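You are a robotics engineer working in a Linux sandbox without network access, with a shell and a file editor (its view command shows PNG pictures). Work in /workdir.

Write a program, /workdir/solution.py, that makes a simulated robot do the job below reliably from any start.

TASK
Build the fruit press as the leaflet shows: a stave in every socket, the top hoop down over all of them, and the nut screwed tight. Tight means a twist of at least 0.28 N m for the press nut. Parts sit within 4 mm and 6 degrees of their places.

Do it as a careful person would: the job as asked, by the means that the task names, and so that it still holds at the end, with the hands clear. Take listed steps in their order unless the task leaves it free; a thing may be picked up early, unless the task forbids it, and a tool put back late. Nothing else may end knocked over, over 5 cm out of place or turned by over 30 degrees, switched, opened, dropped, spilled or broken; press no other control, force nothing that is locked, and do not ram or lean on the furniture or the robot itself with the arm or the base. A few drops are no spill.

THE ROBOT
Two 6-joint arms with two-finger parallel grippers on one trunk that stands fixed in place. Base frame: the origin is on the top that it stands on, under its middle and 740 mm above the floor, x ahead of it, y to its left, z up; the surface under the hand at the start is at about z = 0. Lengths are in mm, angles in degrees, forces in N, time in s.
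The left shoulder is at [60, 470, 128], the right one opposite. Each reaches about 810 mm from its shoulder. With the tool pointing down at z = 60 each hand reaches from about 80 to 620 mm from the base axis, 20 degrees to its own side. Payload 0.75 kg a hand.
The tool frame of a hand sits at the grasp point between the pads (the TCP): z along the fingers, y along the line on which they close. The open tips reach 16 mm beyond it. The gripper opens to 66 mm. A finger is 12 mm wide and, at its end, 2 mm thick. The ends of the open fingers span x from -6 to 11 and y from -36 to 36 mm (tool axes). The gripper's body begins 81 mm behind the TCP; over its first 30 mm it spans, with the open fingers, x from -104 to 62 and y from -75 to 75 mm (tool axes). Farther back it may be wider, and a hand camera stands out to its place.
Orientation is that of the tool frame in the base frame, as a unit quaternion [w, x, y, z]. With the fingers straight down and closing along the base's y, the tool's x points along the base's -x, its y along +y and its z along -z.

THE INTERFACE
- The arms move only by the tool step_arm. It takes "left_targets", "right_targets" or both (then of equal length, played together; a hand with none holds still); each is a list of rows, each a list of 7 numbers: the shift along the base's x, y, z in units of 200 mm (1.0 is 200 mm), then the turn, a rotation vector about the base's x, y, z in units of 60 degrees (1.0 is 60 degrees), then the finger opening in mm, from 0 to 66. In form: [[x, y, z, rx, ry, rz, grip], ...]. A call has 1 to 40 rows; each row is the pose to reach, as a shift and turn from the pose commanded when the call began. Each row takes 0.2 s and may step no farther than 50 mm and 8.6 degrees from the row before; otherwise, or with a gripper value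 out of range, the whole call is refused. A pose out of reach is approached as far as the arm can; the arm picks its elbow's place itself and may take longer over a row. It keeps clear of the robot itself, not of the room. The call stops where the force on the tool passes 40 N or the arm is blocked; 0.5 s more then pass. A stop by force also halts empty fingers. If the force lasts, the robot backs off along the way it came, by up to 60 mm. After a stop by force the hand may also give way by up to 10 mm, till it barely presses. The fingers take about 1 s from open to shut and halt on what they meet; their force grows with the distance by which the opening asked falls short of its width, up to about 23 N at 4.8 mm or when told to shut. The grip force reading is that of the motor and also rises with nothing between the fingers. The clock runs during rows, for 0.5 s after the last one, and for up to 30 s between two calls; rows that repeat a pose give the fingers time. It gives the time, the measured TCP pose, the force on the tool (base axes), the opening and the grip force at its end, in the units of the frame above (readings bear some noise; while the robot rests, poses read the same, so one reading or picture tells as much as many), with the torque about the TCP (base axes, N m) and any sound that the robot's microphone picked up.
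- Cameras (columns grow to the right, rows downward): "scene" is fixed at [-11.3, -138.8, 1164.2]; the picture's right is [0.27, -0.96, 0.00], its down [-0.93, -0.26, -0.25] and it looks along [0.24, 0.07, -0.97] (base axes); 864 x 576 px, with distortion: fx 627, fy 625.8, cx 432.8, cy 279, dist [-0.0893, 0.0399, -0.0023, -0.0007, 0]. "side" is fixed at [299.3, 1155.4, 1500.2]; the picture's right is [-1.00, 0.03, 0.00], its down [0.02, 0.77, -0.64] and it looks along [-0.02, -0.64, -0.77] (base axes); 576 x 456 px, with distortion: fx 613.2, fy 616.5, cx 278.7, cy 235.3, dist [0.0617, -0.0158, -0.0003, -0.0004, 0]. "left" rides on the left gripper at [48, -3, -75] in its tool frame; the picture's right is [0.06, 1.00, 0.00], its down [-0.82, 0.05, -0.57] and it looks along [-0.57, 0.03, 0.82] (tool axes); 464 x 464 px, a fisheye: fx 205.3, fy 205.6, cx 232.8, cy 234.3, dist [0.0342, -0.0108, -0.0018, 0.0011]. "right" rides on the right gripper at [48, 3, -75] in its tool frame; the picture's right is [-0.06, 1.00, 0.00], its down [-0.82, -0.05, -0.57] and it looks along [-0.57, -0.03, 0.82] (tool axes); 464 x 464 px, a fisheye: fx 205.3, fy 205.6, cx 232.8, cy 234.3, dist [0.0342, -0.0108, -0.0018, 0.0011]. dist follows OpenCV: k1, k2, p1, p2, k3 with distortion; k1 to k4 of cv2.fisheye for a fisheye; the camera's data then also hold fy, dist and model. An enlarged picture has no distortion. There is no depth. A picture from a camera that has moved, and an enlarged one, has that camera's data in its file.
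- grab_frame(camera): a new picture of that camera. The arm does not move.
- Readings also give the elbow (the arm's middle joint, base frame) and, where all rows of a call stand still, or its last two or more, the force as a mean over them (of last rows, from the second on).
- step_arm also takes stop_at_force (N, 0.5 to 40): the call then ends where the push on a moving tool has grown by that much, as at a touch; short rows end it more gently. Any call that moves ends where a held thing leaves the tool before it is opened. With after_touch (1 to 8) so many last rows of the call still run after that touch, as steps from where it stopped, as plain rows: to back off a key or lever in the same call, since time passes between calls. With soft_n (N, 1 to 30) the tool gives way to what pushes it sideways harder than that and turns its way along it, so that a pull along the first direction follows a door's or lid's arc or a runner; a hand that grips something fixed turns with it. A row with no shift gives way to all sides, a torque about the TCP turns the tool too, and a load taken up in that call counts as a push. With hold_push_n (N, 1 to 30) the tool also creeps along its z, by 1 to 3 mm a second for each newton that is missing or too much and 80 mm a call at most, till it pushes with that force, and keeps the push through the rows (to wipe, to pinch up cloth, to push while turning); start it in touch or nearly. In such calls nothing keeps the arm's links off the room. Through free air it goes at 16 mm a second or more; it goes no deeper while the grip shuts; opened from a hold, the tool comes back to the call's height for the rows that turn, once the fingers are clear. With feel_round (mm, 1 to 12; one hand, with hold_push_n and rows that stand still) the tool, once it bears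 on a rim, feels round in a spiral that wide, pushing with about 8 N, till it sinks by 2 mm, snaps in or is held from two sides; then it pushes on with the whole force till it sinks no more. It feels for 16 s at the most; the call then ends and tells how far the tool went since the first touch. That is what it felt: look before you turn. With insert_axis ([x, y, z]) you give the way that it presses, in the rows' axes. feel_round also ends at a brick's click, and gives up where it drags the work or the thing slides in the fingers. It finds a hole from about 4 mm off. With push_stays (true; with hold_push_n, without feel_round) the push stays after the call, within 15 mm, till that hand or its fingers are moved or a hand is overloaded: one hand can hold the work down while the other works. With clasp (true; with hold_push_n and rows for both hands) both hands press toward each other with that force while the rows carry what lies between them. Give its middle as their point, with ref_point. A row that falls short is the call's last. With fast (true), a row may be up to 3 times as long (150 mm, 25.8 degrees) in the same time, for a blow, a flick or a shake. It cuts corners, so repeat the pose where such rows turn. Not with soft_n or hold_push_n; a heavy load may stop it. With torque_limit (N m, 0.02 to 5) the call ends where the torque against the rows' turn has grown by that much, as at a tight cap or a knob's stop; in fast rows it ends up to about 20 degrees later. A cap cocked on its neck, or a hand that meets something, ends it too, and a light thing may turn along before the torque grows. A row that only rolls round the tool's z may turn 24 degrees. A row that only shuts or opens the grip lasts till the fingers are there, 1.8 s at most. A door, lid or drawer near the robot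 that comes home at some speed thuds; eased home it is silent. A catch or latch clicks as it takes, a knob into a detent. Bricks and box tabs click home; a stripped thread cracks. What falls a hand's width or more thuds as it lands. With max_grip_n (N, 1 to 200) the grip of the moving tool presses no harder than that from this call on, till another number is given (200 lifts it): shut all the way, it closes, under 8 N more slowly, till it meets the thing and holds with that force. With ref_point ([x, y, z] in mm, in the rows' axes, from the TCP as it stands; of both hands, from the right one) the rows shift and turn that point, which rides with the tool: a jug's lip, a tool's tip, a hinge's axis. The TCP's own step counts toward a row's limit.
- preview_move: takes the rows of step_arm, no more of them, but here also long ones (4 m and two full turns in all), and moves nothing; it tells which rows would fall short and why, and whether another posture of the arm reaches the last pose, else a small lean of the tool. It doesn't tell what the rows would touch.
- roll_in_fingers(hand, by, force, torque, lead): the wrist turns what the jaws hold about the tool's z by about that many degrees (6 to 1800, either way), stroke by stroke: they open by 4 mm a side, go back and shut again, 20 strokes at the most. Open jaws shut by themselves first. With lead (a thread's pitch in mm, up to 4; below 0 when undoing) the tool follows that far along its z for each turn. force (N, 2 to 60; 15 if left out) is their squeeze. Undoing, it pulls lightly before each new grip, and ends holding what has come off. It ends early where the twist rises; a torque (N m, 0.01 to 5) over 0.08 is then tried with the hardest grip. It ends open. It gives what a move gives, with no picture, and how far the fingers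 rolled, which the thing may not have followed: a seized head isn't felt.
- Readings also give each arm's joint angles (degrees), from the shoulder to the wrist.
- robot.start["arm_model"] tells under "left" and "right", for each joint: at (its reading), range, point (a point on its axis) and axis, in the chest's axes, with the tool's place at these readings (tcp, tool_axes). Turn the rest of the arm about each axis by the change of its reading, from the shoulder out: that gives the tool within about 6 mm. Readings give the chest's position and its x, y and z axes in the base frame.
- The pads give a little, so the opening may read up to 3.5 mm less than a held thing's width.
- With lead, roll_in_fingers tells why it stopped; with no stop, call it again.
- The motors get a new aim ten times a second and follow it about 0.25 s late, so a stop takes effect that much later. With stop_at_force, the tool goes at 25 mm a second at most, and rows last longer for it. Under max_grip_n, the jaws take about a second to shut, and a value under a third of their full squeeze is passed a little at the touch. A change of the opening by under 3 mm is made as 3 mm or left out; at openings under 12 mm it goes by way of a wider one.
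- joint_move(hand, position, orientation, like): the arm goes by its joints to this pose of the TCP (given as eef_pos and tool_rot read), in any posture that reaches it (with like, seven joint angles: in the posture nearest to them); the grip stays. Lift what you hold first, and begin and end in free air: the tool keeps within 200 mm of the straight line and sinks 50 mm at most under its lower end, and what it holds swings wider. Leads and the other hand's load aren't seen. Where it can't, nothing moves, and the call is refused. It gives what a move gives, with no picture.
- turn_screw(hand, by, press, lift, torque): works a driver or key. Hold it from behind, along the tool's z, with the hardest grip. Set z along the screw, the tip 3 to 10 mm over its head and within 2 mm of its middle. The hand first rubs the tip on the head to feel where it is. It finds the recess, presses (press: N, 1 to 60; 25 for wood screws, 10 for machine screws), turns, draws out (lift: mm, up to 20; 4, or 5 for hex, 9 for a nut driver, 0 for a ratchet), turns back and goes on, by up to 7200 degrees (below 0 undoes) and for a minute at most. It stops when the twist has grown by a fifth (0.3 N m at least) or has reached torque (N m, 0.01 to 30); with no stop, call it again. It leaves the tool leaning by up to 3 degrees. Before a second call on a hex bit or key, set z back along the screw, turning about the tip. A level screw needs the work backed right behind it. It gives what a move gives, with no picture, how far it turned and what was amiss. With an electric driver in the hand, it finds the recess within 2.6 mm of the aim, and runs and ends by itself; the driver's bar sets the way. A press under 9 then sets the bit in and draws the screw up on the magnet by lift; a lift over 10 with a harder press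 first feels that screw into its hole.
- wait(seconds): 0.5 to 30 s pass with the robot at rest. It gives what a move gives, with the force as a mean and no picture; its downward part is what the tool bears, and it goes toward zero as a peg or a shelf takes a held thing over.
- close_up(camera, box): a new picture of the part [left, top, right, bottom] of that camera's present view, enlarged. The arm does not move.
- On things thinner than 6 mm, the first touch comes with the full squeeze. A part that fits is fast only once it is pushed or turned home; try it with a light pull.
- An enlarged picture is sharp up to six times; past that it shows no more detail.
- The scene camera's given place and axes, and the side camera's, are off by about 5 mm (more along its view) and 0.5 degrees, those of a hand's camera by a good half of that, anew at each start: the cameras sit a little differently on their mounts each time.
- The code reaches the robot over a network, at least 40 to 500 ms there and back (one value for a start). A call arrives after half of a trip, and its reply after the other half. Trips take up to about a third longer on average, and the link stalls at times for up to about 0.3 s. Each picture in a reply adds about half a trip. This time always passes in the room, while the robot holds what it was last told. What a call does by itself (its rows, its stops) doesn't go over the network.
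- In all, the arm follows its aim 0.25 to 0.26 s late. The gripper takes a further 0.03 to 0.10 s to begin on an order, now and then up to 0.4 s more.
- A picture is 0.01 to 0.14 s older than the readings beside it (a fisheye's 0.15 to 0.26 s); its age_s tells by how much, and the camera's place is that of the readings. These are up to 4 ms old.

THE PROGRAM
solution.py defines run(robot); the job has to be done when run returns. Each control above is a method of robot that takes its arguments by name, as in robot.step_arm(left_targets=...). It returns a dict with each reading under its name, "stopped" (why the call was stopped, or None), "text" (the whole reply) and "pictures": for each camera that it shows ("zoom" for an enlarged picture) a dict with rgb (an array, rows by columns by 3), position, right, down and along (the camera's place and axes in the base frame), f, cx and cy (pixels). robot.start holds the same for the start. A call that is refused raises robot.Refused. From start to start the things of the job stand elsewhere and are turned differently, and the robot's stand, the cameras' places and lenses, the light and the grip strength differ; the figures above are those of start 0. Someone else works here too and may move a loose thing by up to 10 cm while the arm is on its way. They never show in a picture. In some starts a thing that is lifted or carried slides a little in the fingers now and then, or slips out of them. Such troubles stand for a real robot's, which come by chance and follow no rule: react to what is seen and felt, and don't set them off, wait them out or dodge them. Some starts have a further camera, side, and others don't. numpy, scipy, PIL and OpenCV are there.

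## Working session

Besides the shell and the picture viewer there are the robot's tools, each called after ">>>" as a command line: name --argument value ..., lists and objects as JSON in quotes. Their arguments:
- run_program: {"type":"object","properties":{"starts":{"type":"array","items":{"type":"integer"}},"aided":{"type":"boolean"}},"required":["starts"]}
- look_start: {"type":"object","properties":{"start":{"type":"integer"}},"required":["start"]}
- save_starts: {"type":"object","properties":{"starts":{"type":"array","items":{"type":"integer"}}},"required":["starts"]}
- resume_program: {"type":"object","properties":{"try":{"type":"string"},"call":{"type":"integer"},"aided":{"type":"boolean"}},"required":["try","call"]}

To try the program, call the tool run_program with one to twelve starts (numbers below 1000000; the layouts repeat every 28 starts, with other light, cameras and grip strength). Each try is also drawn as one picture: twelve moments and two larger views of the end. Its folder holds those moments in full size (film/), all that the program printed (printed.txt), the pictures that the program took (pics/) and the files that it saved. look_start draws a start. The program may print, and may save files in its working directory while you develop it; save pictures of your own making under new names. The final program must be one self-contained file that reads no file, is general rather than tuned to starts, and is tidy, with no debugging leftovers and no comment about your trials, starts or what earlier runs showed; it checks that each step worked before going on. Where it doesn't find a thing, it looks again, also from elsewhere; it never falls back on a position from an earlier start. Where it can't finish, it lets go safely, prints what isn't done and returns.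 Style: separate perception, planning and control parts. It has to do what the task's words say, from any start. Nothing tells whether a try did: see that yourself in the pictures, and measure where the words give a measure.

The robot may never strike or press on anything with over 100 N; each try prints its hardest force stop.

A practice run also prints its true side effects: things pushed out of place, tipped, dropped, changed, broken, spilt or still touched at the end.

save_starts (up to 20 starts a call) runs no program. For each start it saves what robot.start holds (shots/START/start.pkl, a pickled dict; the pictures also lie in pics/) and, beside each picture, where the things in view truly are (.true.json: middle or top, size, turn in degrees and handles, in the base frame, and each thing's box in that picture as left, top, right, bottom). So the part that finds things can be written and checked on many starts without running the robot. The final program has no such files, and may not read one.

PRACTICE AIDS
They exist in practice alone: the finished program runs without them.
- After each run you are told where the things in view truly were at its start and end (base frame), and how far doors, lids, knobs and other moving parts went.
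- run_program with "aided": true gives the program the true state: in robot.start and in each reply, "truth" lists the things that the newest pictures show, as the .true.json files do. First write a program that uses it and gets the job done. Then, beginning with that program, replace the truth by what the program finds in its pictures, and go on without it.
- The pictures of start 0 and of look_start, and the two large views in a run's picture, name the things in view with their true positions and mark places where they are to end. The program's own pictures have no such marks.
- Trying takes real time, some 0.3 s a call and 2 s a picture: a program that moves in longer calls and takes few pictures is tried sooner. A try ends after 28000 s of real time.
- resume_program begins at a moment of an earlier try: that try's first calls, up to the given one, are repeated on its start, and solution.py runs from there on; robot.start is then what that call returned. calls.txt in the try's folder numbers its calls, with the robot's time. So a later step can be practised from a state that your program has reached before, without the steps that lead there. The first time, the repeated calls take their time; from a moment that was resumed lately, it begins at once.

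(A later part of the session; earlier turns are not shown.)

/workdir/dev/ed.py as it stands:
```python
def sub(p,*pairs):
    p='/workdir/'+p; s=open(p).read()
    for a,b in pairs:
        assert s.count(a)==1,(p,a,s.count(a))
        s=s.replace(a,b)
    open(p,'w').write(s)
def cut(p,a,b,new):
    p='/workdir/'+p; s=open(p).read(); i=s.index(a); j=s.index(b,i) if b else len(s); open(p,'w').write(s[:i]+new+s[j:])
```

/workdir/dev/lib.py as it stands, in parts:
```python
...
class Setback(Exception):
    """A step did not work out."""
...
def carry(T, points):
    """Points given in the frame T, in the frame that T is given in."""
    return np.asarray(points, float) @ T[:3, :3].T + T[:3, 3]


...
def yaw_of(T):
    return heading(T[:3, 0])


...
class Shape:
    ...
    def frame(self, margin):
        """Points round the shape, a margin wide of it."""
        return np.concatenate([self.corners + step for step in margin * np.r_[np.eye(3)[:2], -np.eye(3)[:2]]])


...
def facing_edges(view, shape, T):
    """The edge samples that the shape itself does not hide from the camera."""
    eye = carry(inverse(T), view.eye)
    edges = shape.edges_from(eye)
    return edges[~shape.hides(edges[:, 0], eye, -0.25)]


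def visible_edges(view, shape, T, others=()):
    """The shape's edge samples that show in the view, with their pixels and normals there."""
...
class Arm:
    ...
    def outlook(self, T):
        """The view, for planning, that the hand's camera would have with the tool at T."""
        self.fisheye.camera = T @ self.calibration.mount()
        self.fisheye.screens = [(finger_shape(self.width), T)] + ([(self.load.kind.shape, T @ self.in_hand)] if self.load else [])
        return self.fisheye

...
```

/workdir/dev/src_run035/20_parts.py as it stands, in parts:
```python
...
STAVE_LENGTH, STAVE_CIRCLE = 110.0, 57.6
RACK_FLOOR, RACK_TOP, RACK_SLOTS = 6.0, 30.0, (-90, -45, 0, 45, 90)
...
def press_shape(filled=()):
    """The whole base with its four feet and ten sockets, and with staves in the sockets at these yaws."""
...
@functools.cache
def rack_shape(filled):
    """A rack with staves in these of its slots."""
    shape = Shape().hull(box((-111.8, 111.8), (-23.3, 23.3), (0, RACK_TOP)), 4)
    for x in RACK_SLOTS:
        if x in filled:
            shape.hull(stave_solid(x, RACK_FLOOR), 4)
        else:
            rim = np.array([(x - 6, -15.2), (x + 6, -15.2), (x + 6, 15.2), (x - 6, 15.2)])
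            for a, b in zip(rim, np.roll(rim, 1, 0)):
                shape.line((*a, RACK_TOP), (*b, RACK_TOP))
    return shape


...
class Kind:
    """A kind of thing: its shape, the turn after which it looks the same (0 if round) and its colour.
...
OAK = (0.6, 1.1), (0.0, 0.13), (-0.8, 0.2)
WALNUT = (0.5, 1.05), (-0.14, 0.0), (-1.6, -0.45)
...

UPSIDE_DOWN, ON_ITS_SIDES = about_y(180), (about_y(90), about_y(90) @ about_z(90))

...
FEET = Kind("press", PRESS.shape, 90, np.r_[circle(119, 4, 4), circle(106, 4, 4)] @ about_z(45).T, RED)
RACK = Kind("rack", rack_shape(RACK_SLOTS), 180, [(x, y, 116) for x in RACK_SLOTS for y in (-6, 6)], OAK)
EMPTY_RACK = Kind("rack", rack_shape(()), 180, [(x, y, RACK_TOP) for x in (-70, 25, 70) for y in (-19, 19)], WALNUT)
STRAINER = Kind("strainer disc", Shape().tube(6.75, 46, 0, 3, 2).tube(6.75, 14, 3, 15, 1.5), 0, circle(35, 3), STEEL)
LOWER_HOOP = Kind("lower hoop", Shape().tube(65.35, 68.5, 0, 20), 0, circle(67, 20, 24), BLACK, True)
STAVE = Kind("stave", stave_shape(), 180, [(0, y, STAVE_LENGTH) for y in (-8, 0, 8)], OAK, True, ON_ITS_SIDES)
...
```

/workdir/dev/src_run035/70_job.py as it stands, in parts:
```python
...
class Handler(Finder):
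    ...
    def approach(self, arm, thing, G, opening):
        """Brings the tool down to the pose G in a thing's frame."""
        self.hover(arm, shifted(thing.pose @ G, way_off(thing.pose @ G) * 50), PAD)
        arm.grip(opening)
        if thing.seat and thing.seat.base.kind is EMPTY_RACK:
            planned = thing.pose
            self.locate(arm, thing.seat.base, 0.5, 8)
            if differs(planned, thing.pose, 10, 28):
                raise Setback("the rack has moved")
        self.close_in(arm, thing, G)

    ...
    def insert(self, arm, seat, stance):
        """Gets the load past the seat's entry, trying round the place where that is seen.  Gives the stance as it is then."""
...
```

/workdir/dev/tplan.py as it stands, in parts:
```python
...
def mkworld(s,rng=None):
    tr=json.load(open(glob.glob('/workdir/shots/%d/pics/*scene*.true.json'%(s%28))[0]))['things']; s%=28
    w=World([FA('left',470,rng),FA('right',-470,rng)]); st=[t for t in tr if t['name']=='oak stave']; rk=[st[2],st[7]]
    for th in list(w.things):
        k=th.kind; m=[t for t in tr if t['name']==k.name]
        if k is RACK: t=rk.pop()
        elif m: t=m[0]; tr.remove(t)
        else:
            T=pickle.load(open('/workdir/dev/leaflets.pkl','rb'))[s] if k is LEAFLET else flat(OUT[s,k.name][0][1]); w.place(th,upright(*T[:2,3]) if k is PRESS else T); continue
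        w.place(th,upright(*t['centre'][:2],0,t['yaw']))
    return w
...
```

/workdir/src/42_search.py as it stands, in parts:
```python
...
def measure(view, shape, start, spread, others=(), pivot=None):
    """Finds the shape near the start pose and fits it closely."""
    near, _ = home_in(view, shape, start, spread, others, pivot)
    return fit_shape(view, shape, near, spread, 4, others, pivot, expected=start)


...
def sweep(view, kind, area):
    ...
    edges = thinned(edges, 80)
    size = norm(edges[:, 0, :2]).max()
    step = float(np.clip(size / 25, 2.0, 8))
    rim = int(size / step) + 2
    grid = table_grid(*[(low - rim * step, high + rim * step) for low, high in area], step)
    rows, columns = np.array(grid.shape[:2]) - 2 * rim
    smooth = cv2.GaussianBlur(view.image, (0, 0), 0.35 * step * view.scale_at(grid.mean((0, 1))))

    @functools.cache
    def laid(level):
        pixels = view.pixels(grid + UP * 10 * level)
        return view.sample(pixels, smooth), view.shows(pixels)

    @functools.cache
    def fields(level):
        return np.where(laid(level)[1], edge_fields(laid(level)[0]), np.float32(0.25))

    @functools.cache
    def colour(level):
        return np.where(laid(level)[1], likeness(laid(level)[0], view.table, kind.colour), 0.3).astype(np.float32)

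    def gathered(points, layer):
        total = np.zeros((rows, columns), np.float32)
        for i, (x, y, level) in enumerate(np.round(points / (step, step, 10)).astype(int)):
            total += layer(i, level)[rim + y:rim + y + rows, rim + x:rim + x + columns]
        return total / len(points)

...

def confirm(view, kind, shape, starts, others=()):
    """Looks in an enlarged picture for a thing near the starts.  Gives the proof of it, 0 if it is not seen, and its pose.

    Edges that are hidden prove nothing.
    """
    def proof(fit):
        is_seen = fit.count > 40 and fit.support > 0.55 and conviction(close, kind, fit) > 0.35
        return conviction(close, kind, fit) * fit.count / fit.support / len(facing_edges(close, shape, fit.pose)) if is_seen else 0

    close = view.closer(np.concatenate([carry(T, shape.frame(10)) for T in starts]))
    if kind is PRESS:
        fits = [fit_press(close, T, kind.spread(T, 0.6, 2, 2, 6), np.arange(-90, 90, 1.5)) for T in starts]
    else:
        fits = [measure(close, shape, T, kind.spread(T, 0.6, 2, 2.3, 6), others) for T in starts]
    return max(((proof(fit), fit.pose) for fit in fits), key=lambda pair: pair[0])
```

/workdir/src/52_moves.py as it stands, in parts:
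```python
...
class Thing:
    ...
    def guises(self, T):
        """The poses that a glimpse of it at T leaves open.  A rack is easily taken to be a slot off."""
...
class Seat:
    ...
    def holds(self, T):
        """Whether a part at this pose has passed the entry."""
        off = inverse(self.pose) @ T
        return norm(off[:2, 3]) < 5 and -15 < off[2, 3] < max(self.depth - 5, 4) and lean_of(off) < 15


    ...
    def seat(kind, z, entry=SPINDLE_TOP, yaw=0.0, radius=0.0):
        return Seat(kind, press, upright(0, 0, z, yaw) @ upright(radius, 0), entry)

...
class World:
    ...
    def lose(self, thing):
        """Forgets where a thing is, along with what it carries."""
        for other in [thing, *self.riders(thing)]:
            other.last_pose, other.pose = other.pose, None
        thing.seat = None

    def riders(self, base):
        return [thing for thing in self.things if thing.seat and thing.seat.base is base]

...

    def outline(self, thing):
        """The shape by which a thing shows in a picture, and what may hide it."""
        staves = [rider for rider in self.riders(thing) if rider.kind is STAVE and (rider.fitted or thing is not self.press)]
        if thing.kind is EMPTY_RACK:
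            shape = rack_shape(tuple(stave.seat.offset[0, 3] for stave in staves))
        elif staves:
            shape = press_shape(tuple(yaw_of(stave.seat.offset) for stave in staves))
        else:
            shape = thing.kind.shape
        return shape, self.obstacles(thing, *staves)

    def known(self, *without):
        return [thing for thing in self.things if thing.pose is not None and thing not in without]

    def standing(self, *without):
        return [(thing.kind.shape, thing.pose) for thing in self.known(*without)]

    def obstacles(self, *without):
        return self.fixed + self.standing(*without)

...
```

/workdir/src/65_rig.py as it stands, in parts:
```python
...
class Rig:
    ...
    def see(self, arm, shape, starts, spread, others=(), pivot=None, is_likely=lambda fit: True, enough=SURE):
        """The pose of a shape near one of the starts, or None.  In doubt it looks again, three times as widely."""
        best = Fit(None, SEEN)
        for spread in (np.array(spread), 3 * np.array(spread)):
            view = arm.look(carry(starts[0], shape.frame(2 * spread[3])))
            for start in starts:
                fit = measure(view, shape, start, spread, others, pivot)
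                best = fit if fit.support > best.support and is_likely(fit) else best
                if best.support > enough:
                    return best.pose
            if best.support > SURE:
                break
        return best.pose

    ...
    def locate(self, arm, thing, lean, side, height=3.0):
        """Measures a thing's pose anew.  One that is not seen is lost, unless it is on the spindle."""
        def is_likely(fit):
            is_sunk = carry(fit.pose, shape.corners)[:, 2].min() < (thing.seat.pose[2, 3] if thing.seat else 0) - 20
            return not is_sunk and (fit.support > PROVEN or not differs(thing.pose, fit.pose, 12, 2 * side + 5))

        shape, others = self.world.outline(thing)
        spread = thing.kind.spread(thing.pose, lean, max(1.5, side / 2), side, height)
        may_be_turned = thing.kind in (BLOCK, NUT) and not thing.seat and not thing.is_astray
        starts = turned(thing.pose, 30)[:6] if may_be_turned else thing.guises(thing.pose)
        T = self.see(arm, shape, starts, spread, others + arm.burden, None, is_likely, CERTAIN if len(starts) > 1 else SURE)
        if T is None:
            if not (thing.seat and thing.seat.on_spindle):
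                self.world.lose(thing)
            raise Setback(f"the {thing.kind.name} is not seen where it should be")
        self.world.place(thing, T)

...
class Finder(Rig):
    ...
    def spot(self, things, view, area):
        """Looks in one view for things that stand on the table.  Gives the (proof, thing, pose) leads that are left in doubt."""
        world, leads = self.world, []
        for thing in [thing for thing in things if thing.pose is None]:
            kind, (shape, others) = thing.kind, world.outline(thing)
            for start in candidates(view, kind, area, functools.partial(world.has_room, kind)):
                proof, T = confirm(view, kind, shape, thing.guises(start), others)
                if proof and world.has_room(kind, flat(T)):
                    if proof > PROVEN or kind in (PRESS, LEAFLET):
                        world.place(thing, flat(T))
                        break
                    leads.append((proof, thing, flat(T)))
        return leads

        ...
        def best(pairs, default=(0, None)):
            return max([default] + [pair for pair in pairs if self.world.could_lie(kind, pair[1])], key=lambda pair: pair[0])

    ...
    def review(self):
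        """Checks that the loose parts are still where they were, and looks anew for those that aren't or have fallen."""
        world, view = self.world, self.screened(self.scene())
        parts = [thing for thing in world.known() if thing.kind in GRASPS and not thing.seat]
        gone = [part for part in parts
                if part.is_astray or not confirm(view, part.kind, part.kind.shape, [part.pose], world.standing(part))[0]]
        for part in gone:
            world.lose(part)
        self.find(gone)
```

View /workdir/v/a.png

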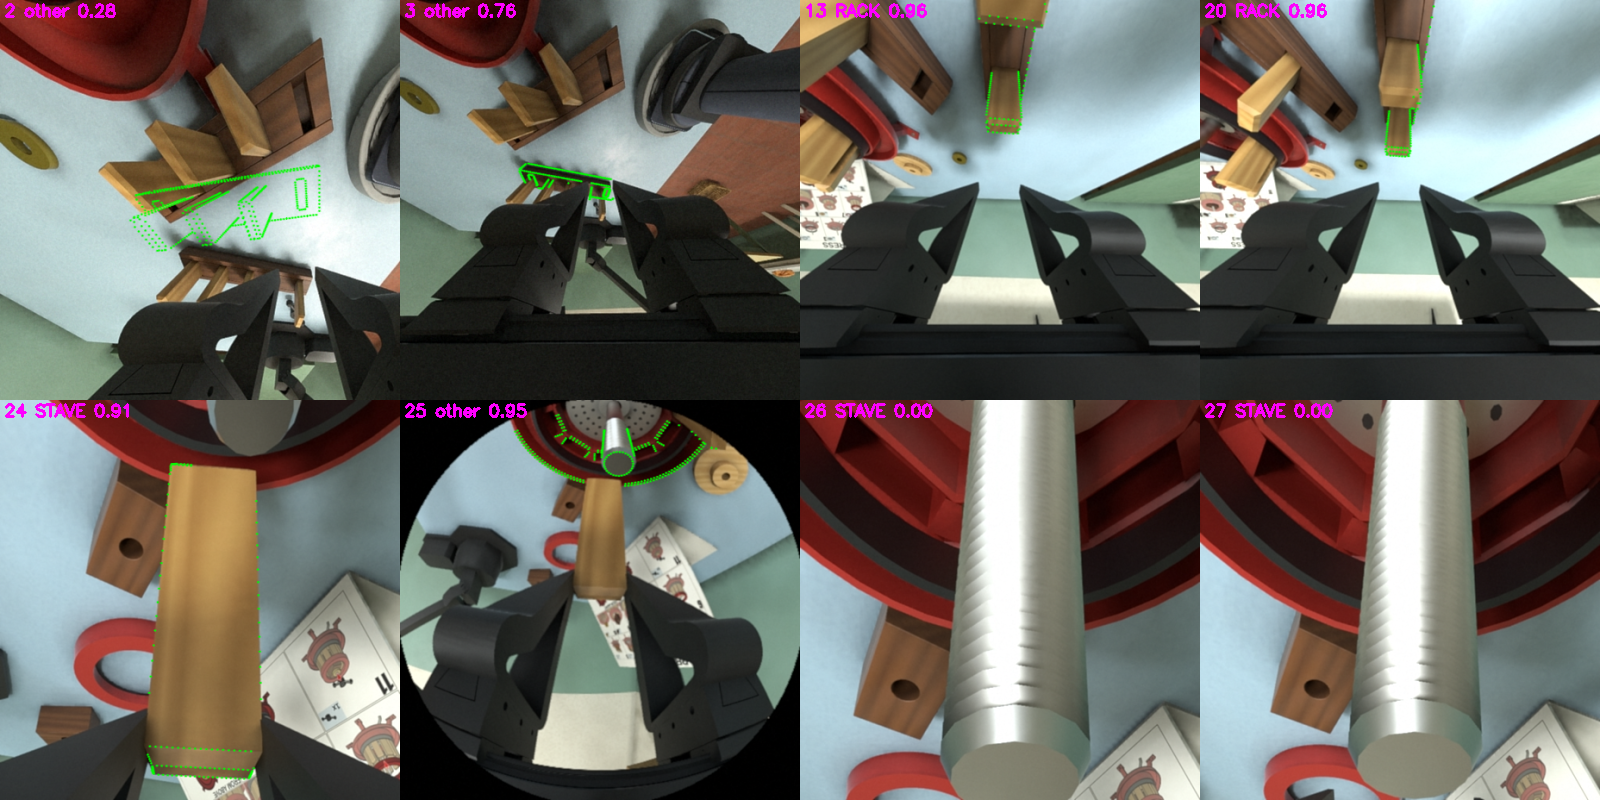

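```bash
cd /workdir; cat > /tmp/e.py <<'E'
import sys; sys.path.insert(0,'/workdir/dev')
from ed import *
sub('src/20_parts.py',
('''@functools.cache
def rack_shape(filled):
    """A rack with staves in these of its slots."""
''','''def rack_shape(filled):
'''),
('''UPSIDE_DOWN, ON_ITS_SIDES =''','''
@functools.cache
def rack_with(filled):
    """A rack with staves in these of its slots.  It shows by the colour of their tops, or else by its own."""
    tops = [(x, y, RACK_FLOOR + STAVE_LENGTH) for x in filled for y in (-6, 6)], OAK
    board = [(x, y, RACK_TOP) for x in (-70, 25, 70) for y in (-19, 19)], WALNUT
    period = 180 if set(filled) == {-x for x in filled} else 360
    return Kind("rack", rack_shape(filled), period, *(tops if len(filled) > 1 else board))


UPSIDE_DOWN, ON_ITS_SIDES ='''),
('''RACK = Kind("rack", rack_shape(RACK_SLOTS), 180, [(x, y, 116) for x in RACK_SLOTS for y in (-6, 6)], OAK)
EMPTY_RACK = Kind("rack", rack_shape(()), 180, [(x, y, RACK_TOP) for x in (-70, 25, 70) for y in (-19, 19)], WALNUT)
''','''RACK, EMPTY_RACK = rack_with(RACK_SLOTS), rack_with(())
'''))
sub('src/42_search.py',('def confirm(view, kind, shape, starts, others=()):','def confirm(view, kind, starts, others=()):'),
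('facing_edges(close, shape, fit.pose)','facing_edges(close, kind.shape, fit.pose)'),
('carry(T, shape.frame(10)) for T in starts','carry(T, kind.shape.frame(10)) for T in starts'),
('measure(close, shape, T, kind.spread','measure(close, kind.shape, T, kind.spread'))
cut('src/52_moves.py','    def outline(self, thing):','    def known(self','''    def appearance(self, thing):
        """The kind that a thing looks like: a rack shows with the staves that it holds."""
        if thing.kind is not EMPTY_RACK:
            return thing.kind
        return rack_with(tuple(sorted(stave.seat.offset[0, 3] for stave in self.riders(thing))))

    def outline(self, thing):
        """The shape by which a thing shows in a picture, and what may hide it."""
        staves = [rider for rider in self.riders(thing) if rider.kind is STAVE and (rider.fitted or thing is not self.press)]
        if staves and thing is self.press:
            return press_shape(tuple(yaw_of(stave.seat.offset) for stave in staves)), self.obstacles(thing, *staves)
        return self.appearance(thing).shape, self.obstacles(thing, *staves)

''')
sub('src/65_rig.py',
('''            kind, (shape, others) = thing.kind, world.outline(thing)
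''','''            kind = world.appearance(thing)
'''),
('confirm(view, kind, shape, thing.guises(start), others)','confirm(view, kind, thing.guises(start), world.standing())'),
('''        gone = [part for part in parts
                if part.is_astray or not confirm(view, part.kind, part.kind.shape, [part.pose], world.standing(part))[0]]
''','''        gone = [part for part in parts if part.is_astray or not confirm(view, part.kind, [part.pose], world.standing(part))[0]]
'''),
('fit.support > best.support and is_likely(fit)','fit.support > best.support and fit.count > 40 and is_likely(fit)'),
('One that is not seen is lost, unless it is on the spindle.','One that is not seen is lost, unless it is on the spindle or hidden from here.'),
('''            if not (thing.seat and thing.seat.on_spindle):
''','''            is_hidden = len(visible_edges(arm.outlook(arm.tool), shape, thing.pose, others)[0]) < 70
            if not is_hidden and not (thing.seat and thing.seat.on_spindle):
'''))
sub('src/70_job.py',('''                raise Setback("the rack has moved")''','''                self.world.lose(thing.seat.base)
                raise Setback("the rack has moved")'''))
E
python3 /tmp/e.py; sed -n 128,150p src/20_parts.py; grep -n "rack_shape" src/*.py dev/hooks.py dev/tplan.py; dev/go.sh "restore='036_start73/state_138.pkl',fills=4" "def prepare(b):\n    w=b.world; r1,r2=[t for t in w.things if t.kind is EMPTY_RACK]\n    w.place(r1,r1.pose@upright(45,0))\n    w.place(r2,shifted(r2.pose,np.array([-45,55,0.]))@upright(0,0,0,-18))"
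```

```text
    def righted(self, T):
        """The same pose with a reversible thing's z pointing up rather than down."""
        return max((T @ flip for flip in self.flips), key=lambda U: U[2, 2])

    def spread(self, T, lean, yaw, side, height):
        """How far off a pose may be; the yaw of a round thing that lies level is left alone."""
        return lean, lean, yaw if self.period or abs(T[2, 2]) < 0.99 else 0.01, side, side, height


RED = (0.9, 2.0), (-0.75, -0.25), (-2.0, -0.3)
OAK = (0.6, 1.1), (0.0, 0.13), (-0.8, 0.2)
WALNUT = (0.5, 1.05), (-0.14, 0.0), (-1.6, -0.45)
BLACK = (-0.15, 0.35), (-0.08, 0.08), (-3.0, -0.55)
STEEL = (0.12, 0.45), (-0.08, 0.08), (-1.2, 0.4)
BRASS = (0.4, 1.8), (0.12, 0.45), (-1.1, 0.4)
PAPER = (0.15, 0.5), (-0.08, 0.08), (-0.45, 0.6)


@functools.cache
def rack_with(filled):
    """A rack with staves in these of its slots.  It shows by the colour of their tops, or else by its own."""
    tops = [(x, y, RACK_FLOOR + STAVE_LENGTH) for x in filled for y in (-6, 6)], OAK
    board = [(x, y, RACK_TOP) for x in (-70, 25, 70) for y in (-19, 19)], WALNUT
src/20_parts.py:53:def rack_shape(filled):
src/20_parts.py:152:    return Kind("rack", rack_shape(filled), period, *(tops if len(filled) > 1 else board))
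built
```

>>> resume_program --try "036_start73" --call 138

```text
start 73: the program ran to its end; ended at 605 s after 124 calls; force stops 0; side effects: none; picture: runs/038_start73/film.png
truly, at the start (base frame, mm): strainer disc middle [136.0, -235.0, 8.0], turned -65.0 degrees; lower hoop middle [401.0, 240.0, 10.0], turned -8.0 degrees; top hoop middle [300.0, -395.0, 10.0], turned -77.0 degrees; oak stave middle [105.0, -1.0, 61.0], turned 32.0 degrees; oak stave middle [143.0, 23.0, 61.0], turned 32.0 degrees; oak stave middle [181.0, 47.0, 61.0], turned 32.0 degrees; oak stave middle [219.0, 71.0, 61.0], turned 32.0 degrees; oak stave middle [257.0, 96.0, 61.0], turned 32.0 degrees; oak stave middle [68.0, 203.0, 61.0], turned -2.0 degrees; oak stave middle [113.0, 202.0, 61.0], turned -2.0 degrees; oak stave middle [158.0, 200.0, 61.0], turned -2.0 degrees; oak stave middle [203.0, 199.0, 61.0], turned -2.0 degrees; oak stave middle [248.0, 197.0, 61.0], turned -2.0 degrees; press plate middle [437.0, -75.0, 13.0], turned -136.0 degrees; press block middle [236.0, -539.0, 20.0], turned -157.0 degrees; press block middle [260.0, -227.0, 20.0], turned -99.0 degrees
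truly, at the end (base frame, mm): strainer disc middle [261.0, -69.0, 48.0], turned -81.0 degrees; lower hoop middle [261.0, -70.0, 72.0], turned -112.0 degrees; top hoop middle [300.0, -395.0, 10.0], turned -77.0 degrees; oak stave middle [307.0, -36.0, 95.0], turned 36.0 degrees; oak stave middle [278.0, -125.0, 95.0], turned -72.0 degrees; oak stave middle [318.0, -70.0, 95.0], turned 0.0 degrees; oak stave middle [307.0, -104.0, 95.0], turned -36.0 degrees; oak stave middle [278.0, -15.0, 95.0], turned 72.0 degrees; oak stave middle [68.0, 203.0, 61.0], turned -2.0 degrees; oak stave middle [242.0, -126.0, 95.0], turned -108.0 degrees; oak stave middle [158.0, 200.0, 61.0], turned -2.0 degrees; oak stave middle [203.0, 199.0, 61.0], turned -2.0 degrees; oak stave middle [248.0, 197.0, 61.0], turned -2.0 degrees; press plate middle [437.0, -75.0, 13.0], turned -136.0 degrees; press block middle [236.0, -539.0, 20.0], turned -157.0 degrees; press block middle [260.0, -227.0, 20.0], turned -99.0 degrees
Setback: the rack has moved
Setback: the rack has moved
['a stave is not fitted', 'a stave is not fitted', 'a stave is not fitted', 'a stave is not fitted', 'a top hoop is not fitted', 'a press plate is not fitted', 'a press block is not fitted', 'a press block is not fitted', 'a washer is not fitted', 'a press nut is not fitted', 'the press nut is not tight']
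```

```bash
cd /workdir; grep -v '^  slide\|^  grip\|^  trim\|^  stroke\|see_nut\|TOP_HOOP\|PLATE\|BLOCK\|NUT\|WASHER\|see_load\|STAVE' runs/038_start73/log.txt | tr -s ' ' | cut -c1-170 | head -70
```

```text
CHECKPOINT call 138
MOVE stave right grasp 4 cost 2.1 drop 0 from [97.1 86.4 6.9] to [ 17.8 -54.8 40. ] (1.7s)
 go l [-121.1 546.6 284. ] lean 6.7 w17.6 c139 t344 +1 
 go r [-167.3 162. 168.5] lean 10.0 w17.6 c140 t351 +1 
 #0 other 0.19 n93 [ 0.3 0.2 -2.7 15.1 -14.5 -0.4]
 #1 other 0.11 n49 [ -0.1 -0. -1.3 -10.3 -24.3 -1.2]
 #2 other 0.30 n138 [ 0. 0.2 2.4 5.9 -19.4 0.7]
 #3 other 0.72 n181 [ -3.4 -2.3 -17.8 9.4 81. 14.5]
 #4 other 0.45 n116 [ 0.4 -1.2 0.5 -3.5 80.7 -3.7]
 #5 other 0.67 n136 [ -1.3 -1.3 -16.3 -24.7 77.9 -1.4]
SETBACK the rack has moved c143 fill/persist/advance/take/approach
 go r [-123.5 -396.4 279.5] lean 5.4 w25.9 c144 t363 +1 
CHECKPOINT call 151
 #12 candidates rack [(180, 46, 33), (734, -493, 88), (737, -415, 88)] 1.2s
 #13 other 0.97 n538 [ 0. 0.1 -0. -0.8 -0.4 -0.9]
 #14 other 0.69 n362 [-0.1 0.2 -0. -1.6 -0.5 0.7]
 #15 other 0.62 n345 [-0.1 0.1 -0. -1.6 -0.5 0.8]
 FOUND rack [178.8 46. 0. ] yaw 33 lean 0
MOVE stave right grasp 4 cost 1.7 drop 0 from [140.8 21.8 6. ] to [ 17.8 -54.8 40. ] (1.6s)
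 go r [-122.6 97.3 167. ] lean 10.0 w25.9 c154 t380 +1 
 #16 other 0.96 n460 [-0. -0. 0.2 6.4 -3. 1.3]
 go r [ 18.7 -56.4 89.3] lean 0.3 w8.6 c165 t403 +2 
 #21 other 0.89 n549 [ 0.1 -0.2 0. -0.8 0.7 1.4]
 peck=True r [ 16.9 -56.2 49.7] lean 1.3 w8.6 c171 t411 +3 
 MISFIT stave 0.38 [ -0.1 -0.9 -179.9 1. -1.1 1.7]
CHECKPOINT call 175
MOVE stave right grasp 4 cost 1.9 drop 0 from [185.2 43. 7.3] to [57.6 0. 40. ] (1.7s)
 go r [-80.9 118.2 168.7] lean 9.9 w17.6 c176 t431 +1 
 #23 other 0.98 n441 [-0.1 0.1 0. 0.4 -0.7 -2. ]
 go r [58.2 -0.7 90.9] lean 0.2 w8.6 c186 t450 +1 
 #28 other 0.87 n535 [ 0. 0.2 -0.2 -0. -0.8 -1.1]
 peck=True r [56.9 -0.6 51.5] lean 0.8 w8.6 c191 t457 +2 
 MISFIT stave 0.47 [ 0. -0.2 -179.9 0.9 -0.7 2.1]
CHECKPOINT call 195
MOVE stave right grasp 4 cost 2.6 drop 0 from [223.5 66.6 5.2] to [ 46.6 -33.9 40. ] (1.6s)
 go r [-41.2 140.7 173.3] lean 10.4 w17.6 c196 t470 +1 
 #30 other 0.98 n391 [ 0. -0.2 0.2 -0.7 0.2 1.1]
 go r [ 46.3 -33.3 89.6] lean 0.2 w8.6 c206 t491 +1 
 #35 other 0.85 n572 [-0. -0.1 0.1 0.1 0.5 0.6]
 peck=True r [ 46.2 -34.2 50.6] lean 1.0 w8.6 c217 t506 +7 
 MISFIT stave 0.33 [ -0.3 -0.5 -179.9 0.3 -0.5 1.5]
CHECKPOINT call 221
MOVE stave right grasp 7 cost 6.2 drop 0 from [110.6 199.5 6. ] to [-17.8 -54.8 40. ] (0.9s)
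 go r [-153.7 268.4 176.5] lean 41.1 w17.6 c222 t522 +1 
 #37 RACK 0.76 n427 [-0.5 0. 0.3 4.2 -5.6 -2.9]
 #38 RACK 0.94 n557 [-0.5 0.1 0.3 4.2 -5.8 -2.8]
SETBACK the rack has moved c224 fill/persist/advance/take/approach
 go r [-119.2 -396.5 280.7] lean 4.7 w25.9 c225 t533 +1 
CHECKPOINT call 232
 #45 candidates rack [(157, 199, -2), (202, 198, -2), (110, 200, -2), (21, 203, -1), (733, -504, 88)] 1.4s
 #46 RACK 0.92 n624 [-0.5 0.2 -0.1 -1.1 -1.2 -0.3]
 #47 RACK 0.71 n483 [-0.5 0.6 0. -2.4 -1.5 1.9]
 #48 RACK 0.72 n487 [-0.5 0.3 -0. -1.7 -1.4 0.8]
 FOUND rack [155.5 198.1 0. ] yaw -2 lean 0
MOVE stave right grasp 7 cost 6.2 drop 0 from [110.5 199.5 6. ] to [-17.8 -54.8 40. ] (0.9s)
 go r [-152.6 268.4 166.8] lean 40.2 w25.9 c235 t552 +1 
 #49 RACK 0.93 n552 [-0.5 0.1 0.3 4.3 -5.7 -2.6]
 go r [-16.9 -56.6 89.2] lean 0.3 w8.6 c251 t583 +2 
 #54 other 0.77 n383 [ 0.2 -0.3 0.1 -0.5 1.5 0.6]
 peck=True r [-18.1 -56.6 49.5] lean 1.4 w8.6 c257 t592 +3 
 MISFIT stave 0.30 [ 0.2 -0. -180. 1.2 0.6 0.5]
 go r [-120.2 -396.9 280.5] lean 4.9 w18.0 c262 t605 +1 
END calls 262 clock 605 cpu 53
```

```bash
cd /workdir; cat src/10_geometry.py src/30_kinematics.py
```

```text
# =============================================================================
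# Geometry
# =============================================================================

UP = np.array([0.0, 0.0, 1.0])


def turn(vector):
    """Rotation matrix of a rotation vector."""
    return cv2.Rodrigues(np.radians(np.asarray(vector, float)))[0]


def turn_of(matrix):
    """Rotation vector of a rotation matrix."""
    return Rotation.from_matrix(matrix[:3, :3]).as_rotvec(degrees=True)


def about_y(angle):
    c, s = np.cos(np.radians(angle)), np.sin(np.radians(angle))
    return np.array([[c, 0, s], [0, 1, 0], [-s, 0, c]])


def about_z(angle):
    c, s = np.cos(np.radians(angle)), np.sin(np.radians(angle))
    return np.array([[c, -s, 0], [s, c, 0], [0, 0, 1]])


def pose(position=(0, 0, 0), rotation=None):
    T = np.eye(4)
    T[:3, 3] = position
    if rotation is not None:
        T[:3, :3] = rotation
    return T


def upright(x, y, z=0.0, yaw=0.0):
    return pose((x, y, z), about_z(yaw))


def turned(T, period):
    """T after each turn by the period about its own z; a period of 0 stands for any turn."""
    return [T @ upright(0, 0, 0, yaw) for yaw in np.arange(0, 360, period or 15)]


def flat(T, z=0.0):
    """The upright pose nearest to T, at the height z."""
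    return upright(*T[:2, 3], z, yaw_of(T))


def inverse(T):
    return pose(-T[:3, :3].T @ T[:3, 3], T[:3, :3].T)


def carry(T, points):
    """Points given in the frame T, in the frame that T is given in."""
    return np.asarray(points, float) @ T[:3, :3].T + T[:3, 3]


def shifted(T, shift):
    return pose(T[:3, 3] + shift, T[:3, :3])


def nudged(T, step, pivot):
    """T turned by step[:3] about the pivot and shifted by step[3:]."""
    R = turn(step[:3])
    return pose(R @ (T[:3, 3] - pivot) + pivot + step[3:], R @ T[:3, :3])


def step_between(A, B, pivot):
    """The step for which nudged(A, step, pivot) is B."""
    D = B @ inverse(A)
    return np.r_[turn_of(D), carry(D, pivot) - pivot]


def differs(A, B, angle, distance):
    step = step_between(A, B, A[:3, 3])
    return norm(step[:3]) > angle or norm(step[3:]) > distance


def blend(A, B, share):
    return nudged(A, step_between(A, B, A[:3, 3]) * share, A[:3, 3])


def heading(vector):
    return float(np.degrees(np.arctan2(vector[1], vector[0])))


def yaw_of(T):
    return heading(T[:3, 0])


def lean_of(T):
    return float(np.degrees(np.arccos(np.clip(T[2, 2], -1, 1))))


def is_upright(T):
    return lean_of(T) < 8


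def wrap(angle, period=360.0):
    return (angle + period / 2) % period - period / 2


def norm(vectors):
    return np.linalg.norm(vectors, axis=-1)


def unit(vectors):
    vectors = np.asarray(vectors, float)
    return vectors / (norm(vectors)[..., None] + 1e-12)


def circle(radius, z, count=12, x=0.0):
    angles = np.arange(count) * 2 * np.pi / count
    return np.stack([x + radius * np.cos(angles), radius * np.sin(angles), 0 * angles + z], 1)


def thinned(array, count):
    return array[np.linspace(0, len(array) - 1, min(count, len(array))).astype(int)]


class Tube:
    """A hollow or full cylinder round the z axis."""

    def __init__(self, inner, outer, bottom, top):
        self.inner, self.outer, self.bottom, self.top = inner, outer, bottom, top
        self.corners = np.r_[circle(outer, bottom, 4), circle(outer, top, 4)]

    def gap(self, points):
        r, z = norm(points[:, :2]), points[:, 2]
        across = np.maximum(r - self.outer, self.inner - r) if self.inner else r - self.outer
        along = np.maximum(z - self.top, self.bottom - z)
        return np.where((across > 0) & (along > 0), np.hypot(across, along), np.maximum(across, along))

    def hides(self, starts, rays, grow):
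        """Which of the segments from starts to starts + rays pass through it."""
        dz = np.where(np.abs(rays[:, 2]) < 1e-9, 1e-9, rays[:, 2])
        a, b = (self.bottom - grow - starts[:, 2]) / dz, (self.top + grow - starts[:, 2]) / dz
        first, last = np.maximum(np.minimum(a, b), 0), np.minimum(np.maximum(a, b), 1)
        square = (rays[:, :2] ** 2).sum(1) + 1e-9
        middle = -(starts[:, :2] * rays[:, :2]).sum(1) / square
        miss = ((starts[:, :2] + rays[:, :2] * middle[:, None]) ** 2).sum(1)

        def length_within(radius):
            half = np.sqrt(np.maximum(max(radius, 0) ** 2 - miss, 0) / square)
            return np.maximum(np.minimum(last, middle + half) - np.maximum(first, middle - half), 0)

        return length_within(self.outer + grow) - length_within(self.inner - grow) > 1e-6


class Hull:
    """The convex hull of some corners."""

    def __init__(self, corners):
        self.corners = np.asarray(corners, float)
        self.planes = np.unique(ConvexHull(self.corners).equations.round(6), axis=0)

    def gap(self, points):
        return (points @ self.planes[:, :3].T + self.planes[:, 3]).max(1)

    def hides(self, starts, rays, grow):
        height = starts @ self.planes[:, :3].T + self.planes[:, 3] - grow
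        rate = rays @ self.planes[:, :3].T
        rate = np.where(np.abs(rate) < 1e-9, 1e-9, rate)
        crossing = -height / rate
        return np.where(rate < 0, crossing, 0).max(1).clip(0) < np.where(rate > 0, crossing, 1).min(1).clip(None, 1)

    def ridges(self):
        """Pairs of corners that share two faces."""
        on = np.abs(self.corners @ self.planes[:, :3].T + self.planes[:, 3]) < 1e-3
        return [(self.corners[i], self.corners[j]) for i, j in itertools.combinations(range(len(on)), 2)
                if (on[i] & on[j]).sum() >= 2]


def box(x, y, z):
    """The box that spans the three ranges."""
    return Hull(list(itertools.product(x, y, z)))


class Shape:
    """Solids, for clearance and hiding, and the edges that show in a picture.

    An edge is kept as samples: a point, its tangent and, at the rim of a lit
    top face, the direction in which the picture gets darker (else zero).
    """

    def __init__(self, *solids):
        self.solids = list(solids)
        self.edges = np.zeros((0, 3, 3))
        self.barrels = []

    def ring(self, radius, z, spacing=2.5, darker=0, x=0.0):
        count = max(20, int(2 * np.pi * radius / spacing))
        angles = (np.arange(count) + 0.5) * 2 * np.pi / count
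        out = np.stack([np.cos(angles), np.sin(angles), 0 * angles], 1)
        self.edges = np.r_[self.edges, np.stack([out * radius + (x, 0, z), np.cross(UP, out), out * darker], 1)]
        return self

    def line(self, a, b, spacing=2.5, darker=(0, 0, 0)):
        a, b = np.asarray(a, float), np.asarray(b, float)
        count = max(1, int(norm(b - a) / spacing))
        points = a + np.outer((np.arange(count) + 1) / (count + 1), b - a)
        self.edges = np.r_[self.edges, np.stack(np.broadcast_arrays(points, unit(b - a), darker), 1)]
        return self

    def barrel(self, radius, a, b):
        """A cylinder wall round the line from a to b, of which the two outlines show."""
        self.barrels.append((radius, np.asarray(a, float), np.asarray(b, float)))
        return self

    def tube(self, inner, outer, bottom, top, spacing=2.5):
        self.solids.append(Tube(inner, outer, bottom, top))
        for z in (bottom, top):
            self.ring(outer, z, spacing)
            if inner:
                self.ring(inner, z, spacing)
        return self.barrel(outer, UP * bottom, UP * top) if top - bottom > 7 else self

    def hull(self, solid, spacing=2.5):
        self.solids.append(solid)
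        for a, b in solid.ridges():
            self.line(a, b, spacing)
        return self

    def edges_from(self, eye):
        """The edge samples with the barrels' outlines as seen from the eye."""
        outlines = Shape()
        for radius, a, b in self.barrels:
            axis = unit(b - a)
            toward = eye - a - axis * ((eye - a) @ axis)
            share = radius / (norm(toward) + 1e-9)
            for side in (-1, 1) if share < 1 else ():
                out = unit(toward) * share + np.cross(axis, unit(toward)) * side * np.sqrt(1 - share ** 2)
                outlines.line(a + out * radius, b + out * radius, 2.0)
        return np.r_[self.edges, outlines.edges]

    def hides(self, points, eye, grow):
        hidden = np.zeros(len(points), bool)
        for solid in self.solids:
            hidden |= solid.hides(points, eye - points, grow)
        return hidden

    def gap(self, points):
        return np.min([solid.gap(points) for solid in self.solids], axis=0)

    def corners(self):
        return np.concatenate([solid.corners for solid in self.solids])

    def core(self):
        """Some points well inside the solids."""
        points = np.random.default_rng(0).uniform(self.corners.min(0), self.corners.max(0), (6000, 3))
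        gaps = self.gap(points)
        return points[gaps < max(0.5 * gaps.min(), -1.5)][:80]

    def bounds(self):
        """Middle and radius of a ball round the solids."""
        middle = (self.corners.min(0) + self.corners.max(0)) / 2
        return middle, norm(self.corners - middle).max()

    def frame(self, margin):
        """Points round the shape, a margin wide of it."""
        return np.concatenate([self.corners + step for step in margin * np.r_[np.eye(3)[:2], -np.eye(3)[:2]]])
# =============================================================================
# Kinematics
# =============================================================================

UPPER_ARM = np.array([60.0, 0.0, 300.0])
FOREARM = 300.0
WRIST_TO_TCP = 199.7
JOINT_LOW = np.array([-175.0, -104.0, 2.0, -175.0, -105.0, -175.0])
JOINT_HIGH = np.array([175.0, 70.0, 178.0, 175.0, 126.0, 175.0])
FINGERS_DOWN = np.diag([-1.0, 1.0, -1.0])


def loads(q):
    """How hard the arm's weight pulls on each joint, as a share of the most."""
    upper, fore = np.sin(np.radians([q[1] + 11.3, q[1] + q[2]]))
    hand = (about_y(q[1] + q[2]) @ about_z(q[3]) @ about_y(q[4]))[:, 2]
    return np.array([0, 0.55 * upper + 0.4 * fore + 0.12 * hand[0], fore + 0.3 * hand[0], -fore * hand[1], hand[0], 0])


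class Linkage:
    """The nominal arm.  Joints: waist, shoulder, elbow, forearm roll, wrist pitch, tool roll."""

    def __init__(self, shoulder):
        self.shoulder = np.asarray(shoulder, float)

    def frames(self, q):
        """Elbow, wrist and tool pose."""
        R = about_z(q[0]) @ about_y(q[1])
        elbow = self.shoulder + R @ UPPER_ARM
        R = R @ about_y(q[2])
        wrist = elbow + R[:, 2] * FOREARM
        R = R @ about_z(q[3]) @ about_y(q[4]) @ about_z(q[5])
        return elbow, wrist, pose(wrist + R[:, 2] * WRIST_TO_TCP, R)

    def tool(self, q):
        return self.frames(q)[2]

    def joints(self, T):
        """The elbow-up, wrist-down posture for a tool pose; None beyond its reach."""
        wrist = T[:3, 3] - T[:3, 2] * WRIST_TO_TCP - self.shoulder
        upper, kink = norm(UPPER_ARM), np.arctan2(UPPER_ARM[0], UPPER_ARM[2])
        cosine = (wrist @ wrist - upper ** 2 - FOREARM ** 2) / (2 * upper * FOREARM)
        if abs(cosine) > 1:
            return None
        bend = np.arccos(cosine)
        lean = (np.arctan2(norm(wrist[:2]), wrist[2])
                - np.arctan2(FOREARM * np.sin(bend), upper + FOREARM * np.cos(bend)))
        arm = [heading(wrist), np.degrees(lean - kink), np.degrees(bend + kink)]
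        M = (about_z(arm[0]) @ about_y(arm[1] + arm[2])).T @ T[:3, :3]
        return np.array(arm + [heading(M[:, 2]), np.degrees(np.arccos(np.clip(M[2, 2], -1, 1))),
                               heading([-M[2, 0], M[2, 1]])])

    def room(self, q):
        """How many degrees a posture stays from the joints' ends, a straight elbow or wrist, and the forearm."""
        if q is None:
            return -1.0
        forearm = (about_y(q[4]) @ about_z(q[5]))[2] * -1
        block_to_forearm = np.degrees(np.arccos(forearm @ unit((-1, 0, 1))))
        return min((q - JOINT_LOW).min(), (JOINT_HIGH - q).min(), q[2] - 28, q[4] - 12, 110 - abs(q[3]), block_to_forearm - 25)

    def jacobian(self, q, point=None):
        """Step of the tool (turn, then shift of the point) for a degree of each joint."""
        T = self.tool(q)
        point = T[:3, 3] if point is None else point
        return np.stack([step_between(T, self.tool(q + d * 0.01), point) * 100 for d in np.eye(6)], 1)

    def rows_between(self, start, goal):
        """Evenly spaced postures up to the goal, near enough to each other to be rows."""
        for count in itertools.count(1):
            postures = np.linspace(start, goal, count + 1)
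            tools = [self.tool(q) for q in postures]
            steps = np.array([step_between(A, B, A[:3, 3]) for A, B in zip(tools, tools[1:])])
            rolls_only = np.abs(goal - start)[:5].max() < 1e-6
            if norm(steps[:, :3]).max() < (23 if rolls_only else 8.4) and norm(steps[:, 3:]).max() < 48:
                return postures[1:]


class Calibration:
    """Where the tool and its camera truly are for given joint readings.

    The unknowns are the joints' offsets, their sag under the arm's weight, the
    camera's seat on the gripper and the shoulder's place in the room.  They are
    fitted to what the camera has seen of the press.  What is left over at the
    latest sighting is kept as a local correction.
    """

    SPREAD = np.r_[[2.0] * 6, [0.7] * 4, [0.4] * 3, [0.4] * 3, [0.5] * 3, [10.0, 10.0, 3.0]]
    USUAL = np.r_[[0.0] * 6, 0.0, 1.0, 0.0, 0.0, [0.0] * 12]
    SCATTER = np.diag([0.12] * 3 + [0.4] * 3) ** 2

    def __init__(self, linkage, mount):
        self.linkage, self.seat = linkage, mount
        self.values = self.USUAL.copy()
        self.sightings = []
        self.local = np.eye(4)

    @property
    def is_made(self):
        return len(self.sightings) > 3

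    def mount(self, values=None):
        values = self.values if values is None else values
        return nudged(self.seat, values[10:16], np.array([0, 0, 16]))

    def stand(self, values):
        return nudged(np.eye(4), values[16:], self.linkage.shoulder)

    @staticmethod
    def bend(q, values):
        return values[:6] + np.r_[0, values[6:10], 0] * loads(q)

    def modelled(self, q, values):
        return self.stand(values) @ self.linkage.tool(q + self.bend(q, values))

    def tool(self, q):
        return self.local @ self.modelled(q, self.values)

    def joints(self, T):
        """The readings at which the tool is truly at T; None beyond its reach."""
        bent = self.linkage.joints(inverse(self.local @ self.stand(self.values)) @ T)
        return None if bent is None else bent - self.bend(bent - self.bend(bent, self.values), self.values)

    def add_sighting(self, q, camera, information, pivot):
        """The camera's pose was measured, with this information on a step about the pivot."""
        covariance = np.linalg.inv(information + 1e-4 * np.eye(6)) + self.SCATTER
        self.sightings.append((q, camera, np.linalg.cholesky(np.linalg.inv(covariance)).T, pivot))
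        self.sightings = self.sightings[:6] + self.sightings[6:][-14:]

        def misfit(values):
            mount = self.mount(values)
            errors = [root @ step_between(seen, self.modelled(q, values) @ mount, pivot)
                      for q, seen, root, pivot in self.sightings]
            return np.concatenate([(values - self.USUAL) / self.SPREAD] + [e / (1 + e @ e / 30) ** 0.25 for e in errors])

        self.values = least_squares(misfit, self.values, x_scale=self.SPREAD, max_nfev=8).x
        self.local = camera @ inverse(self.modelled(q, self.values) @ self.mount())
```

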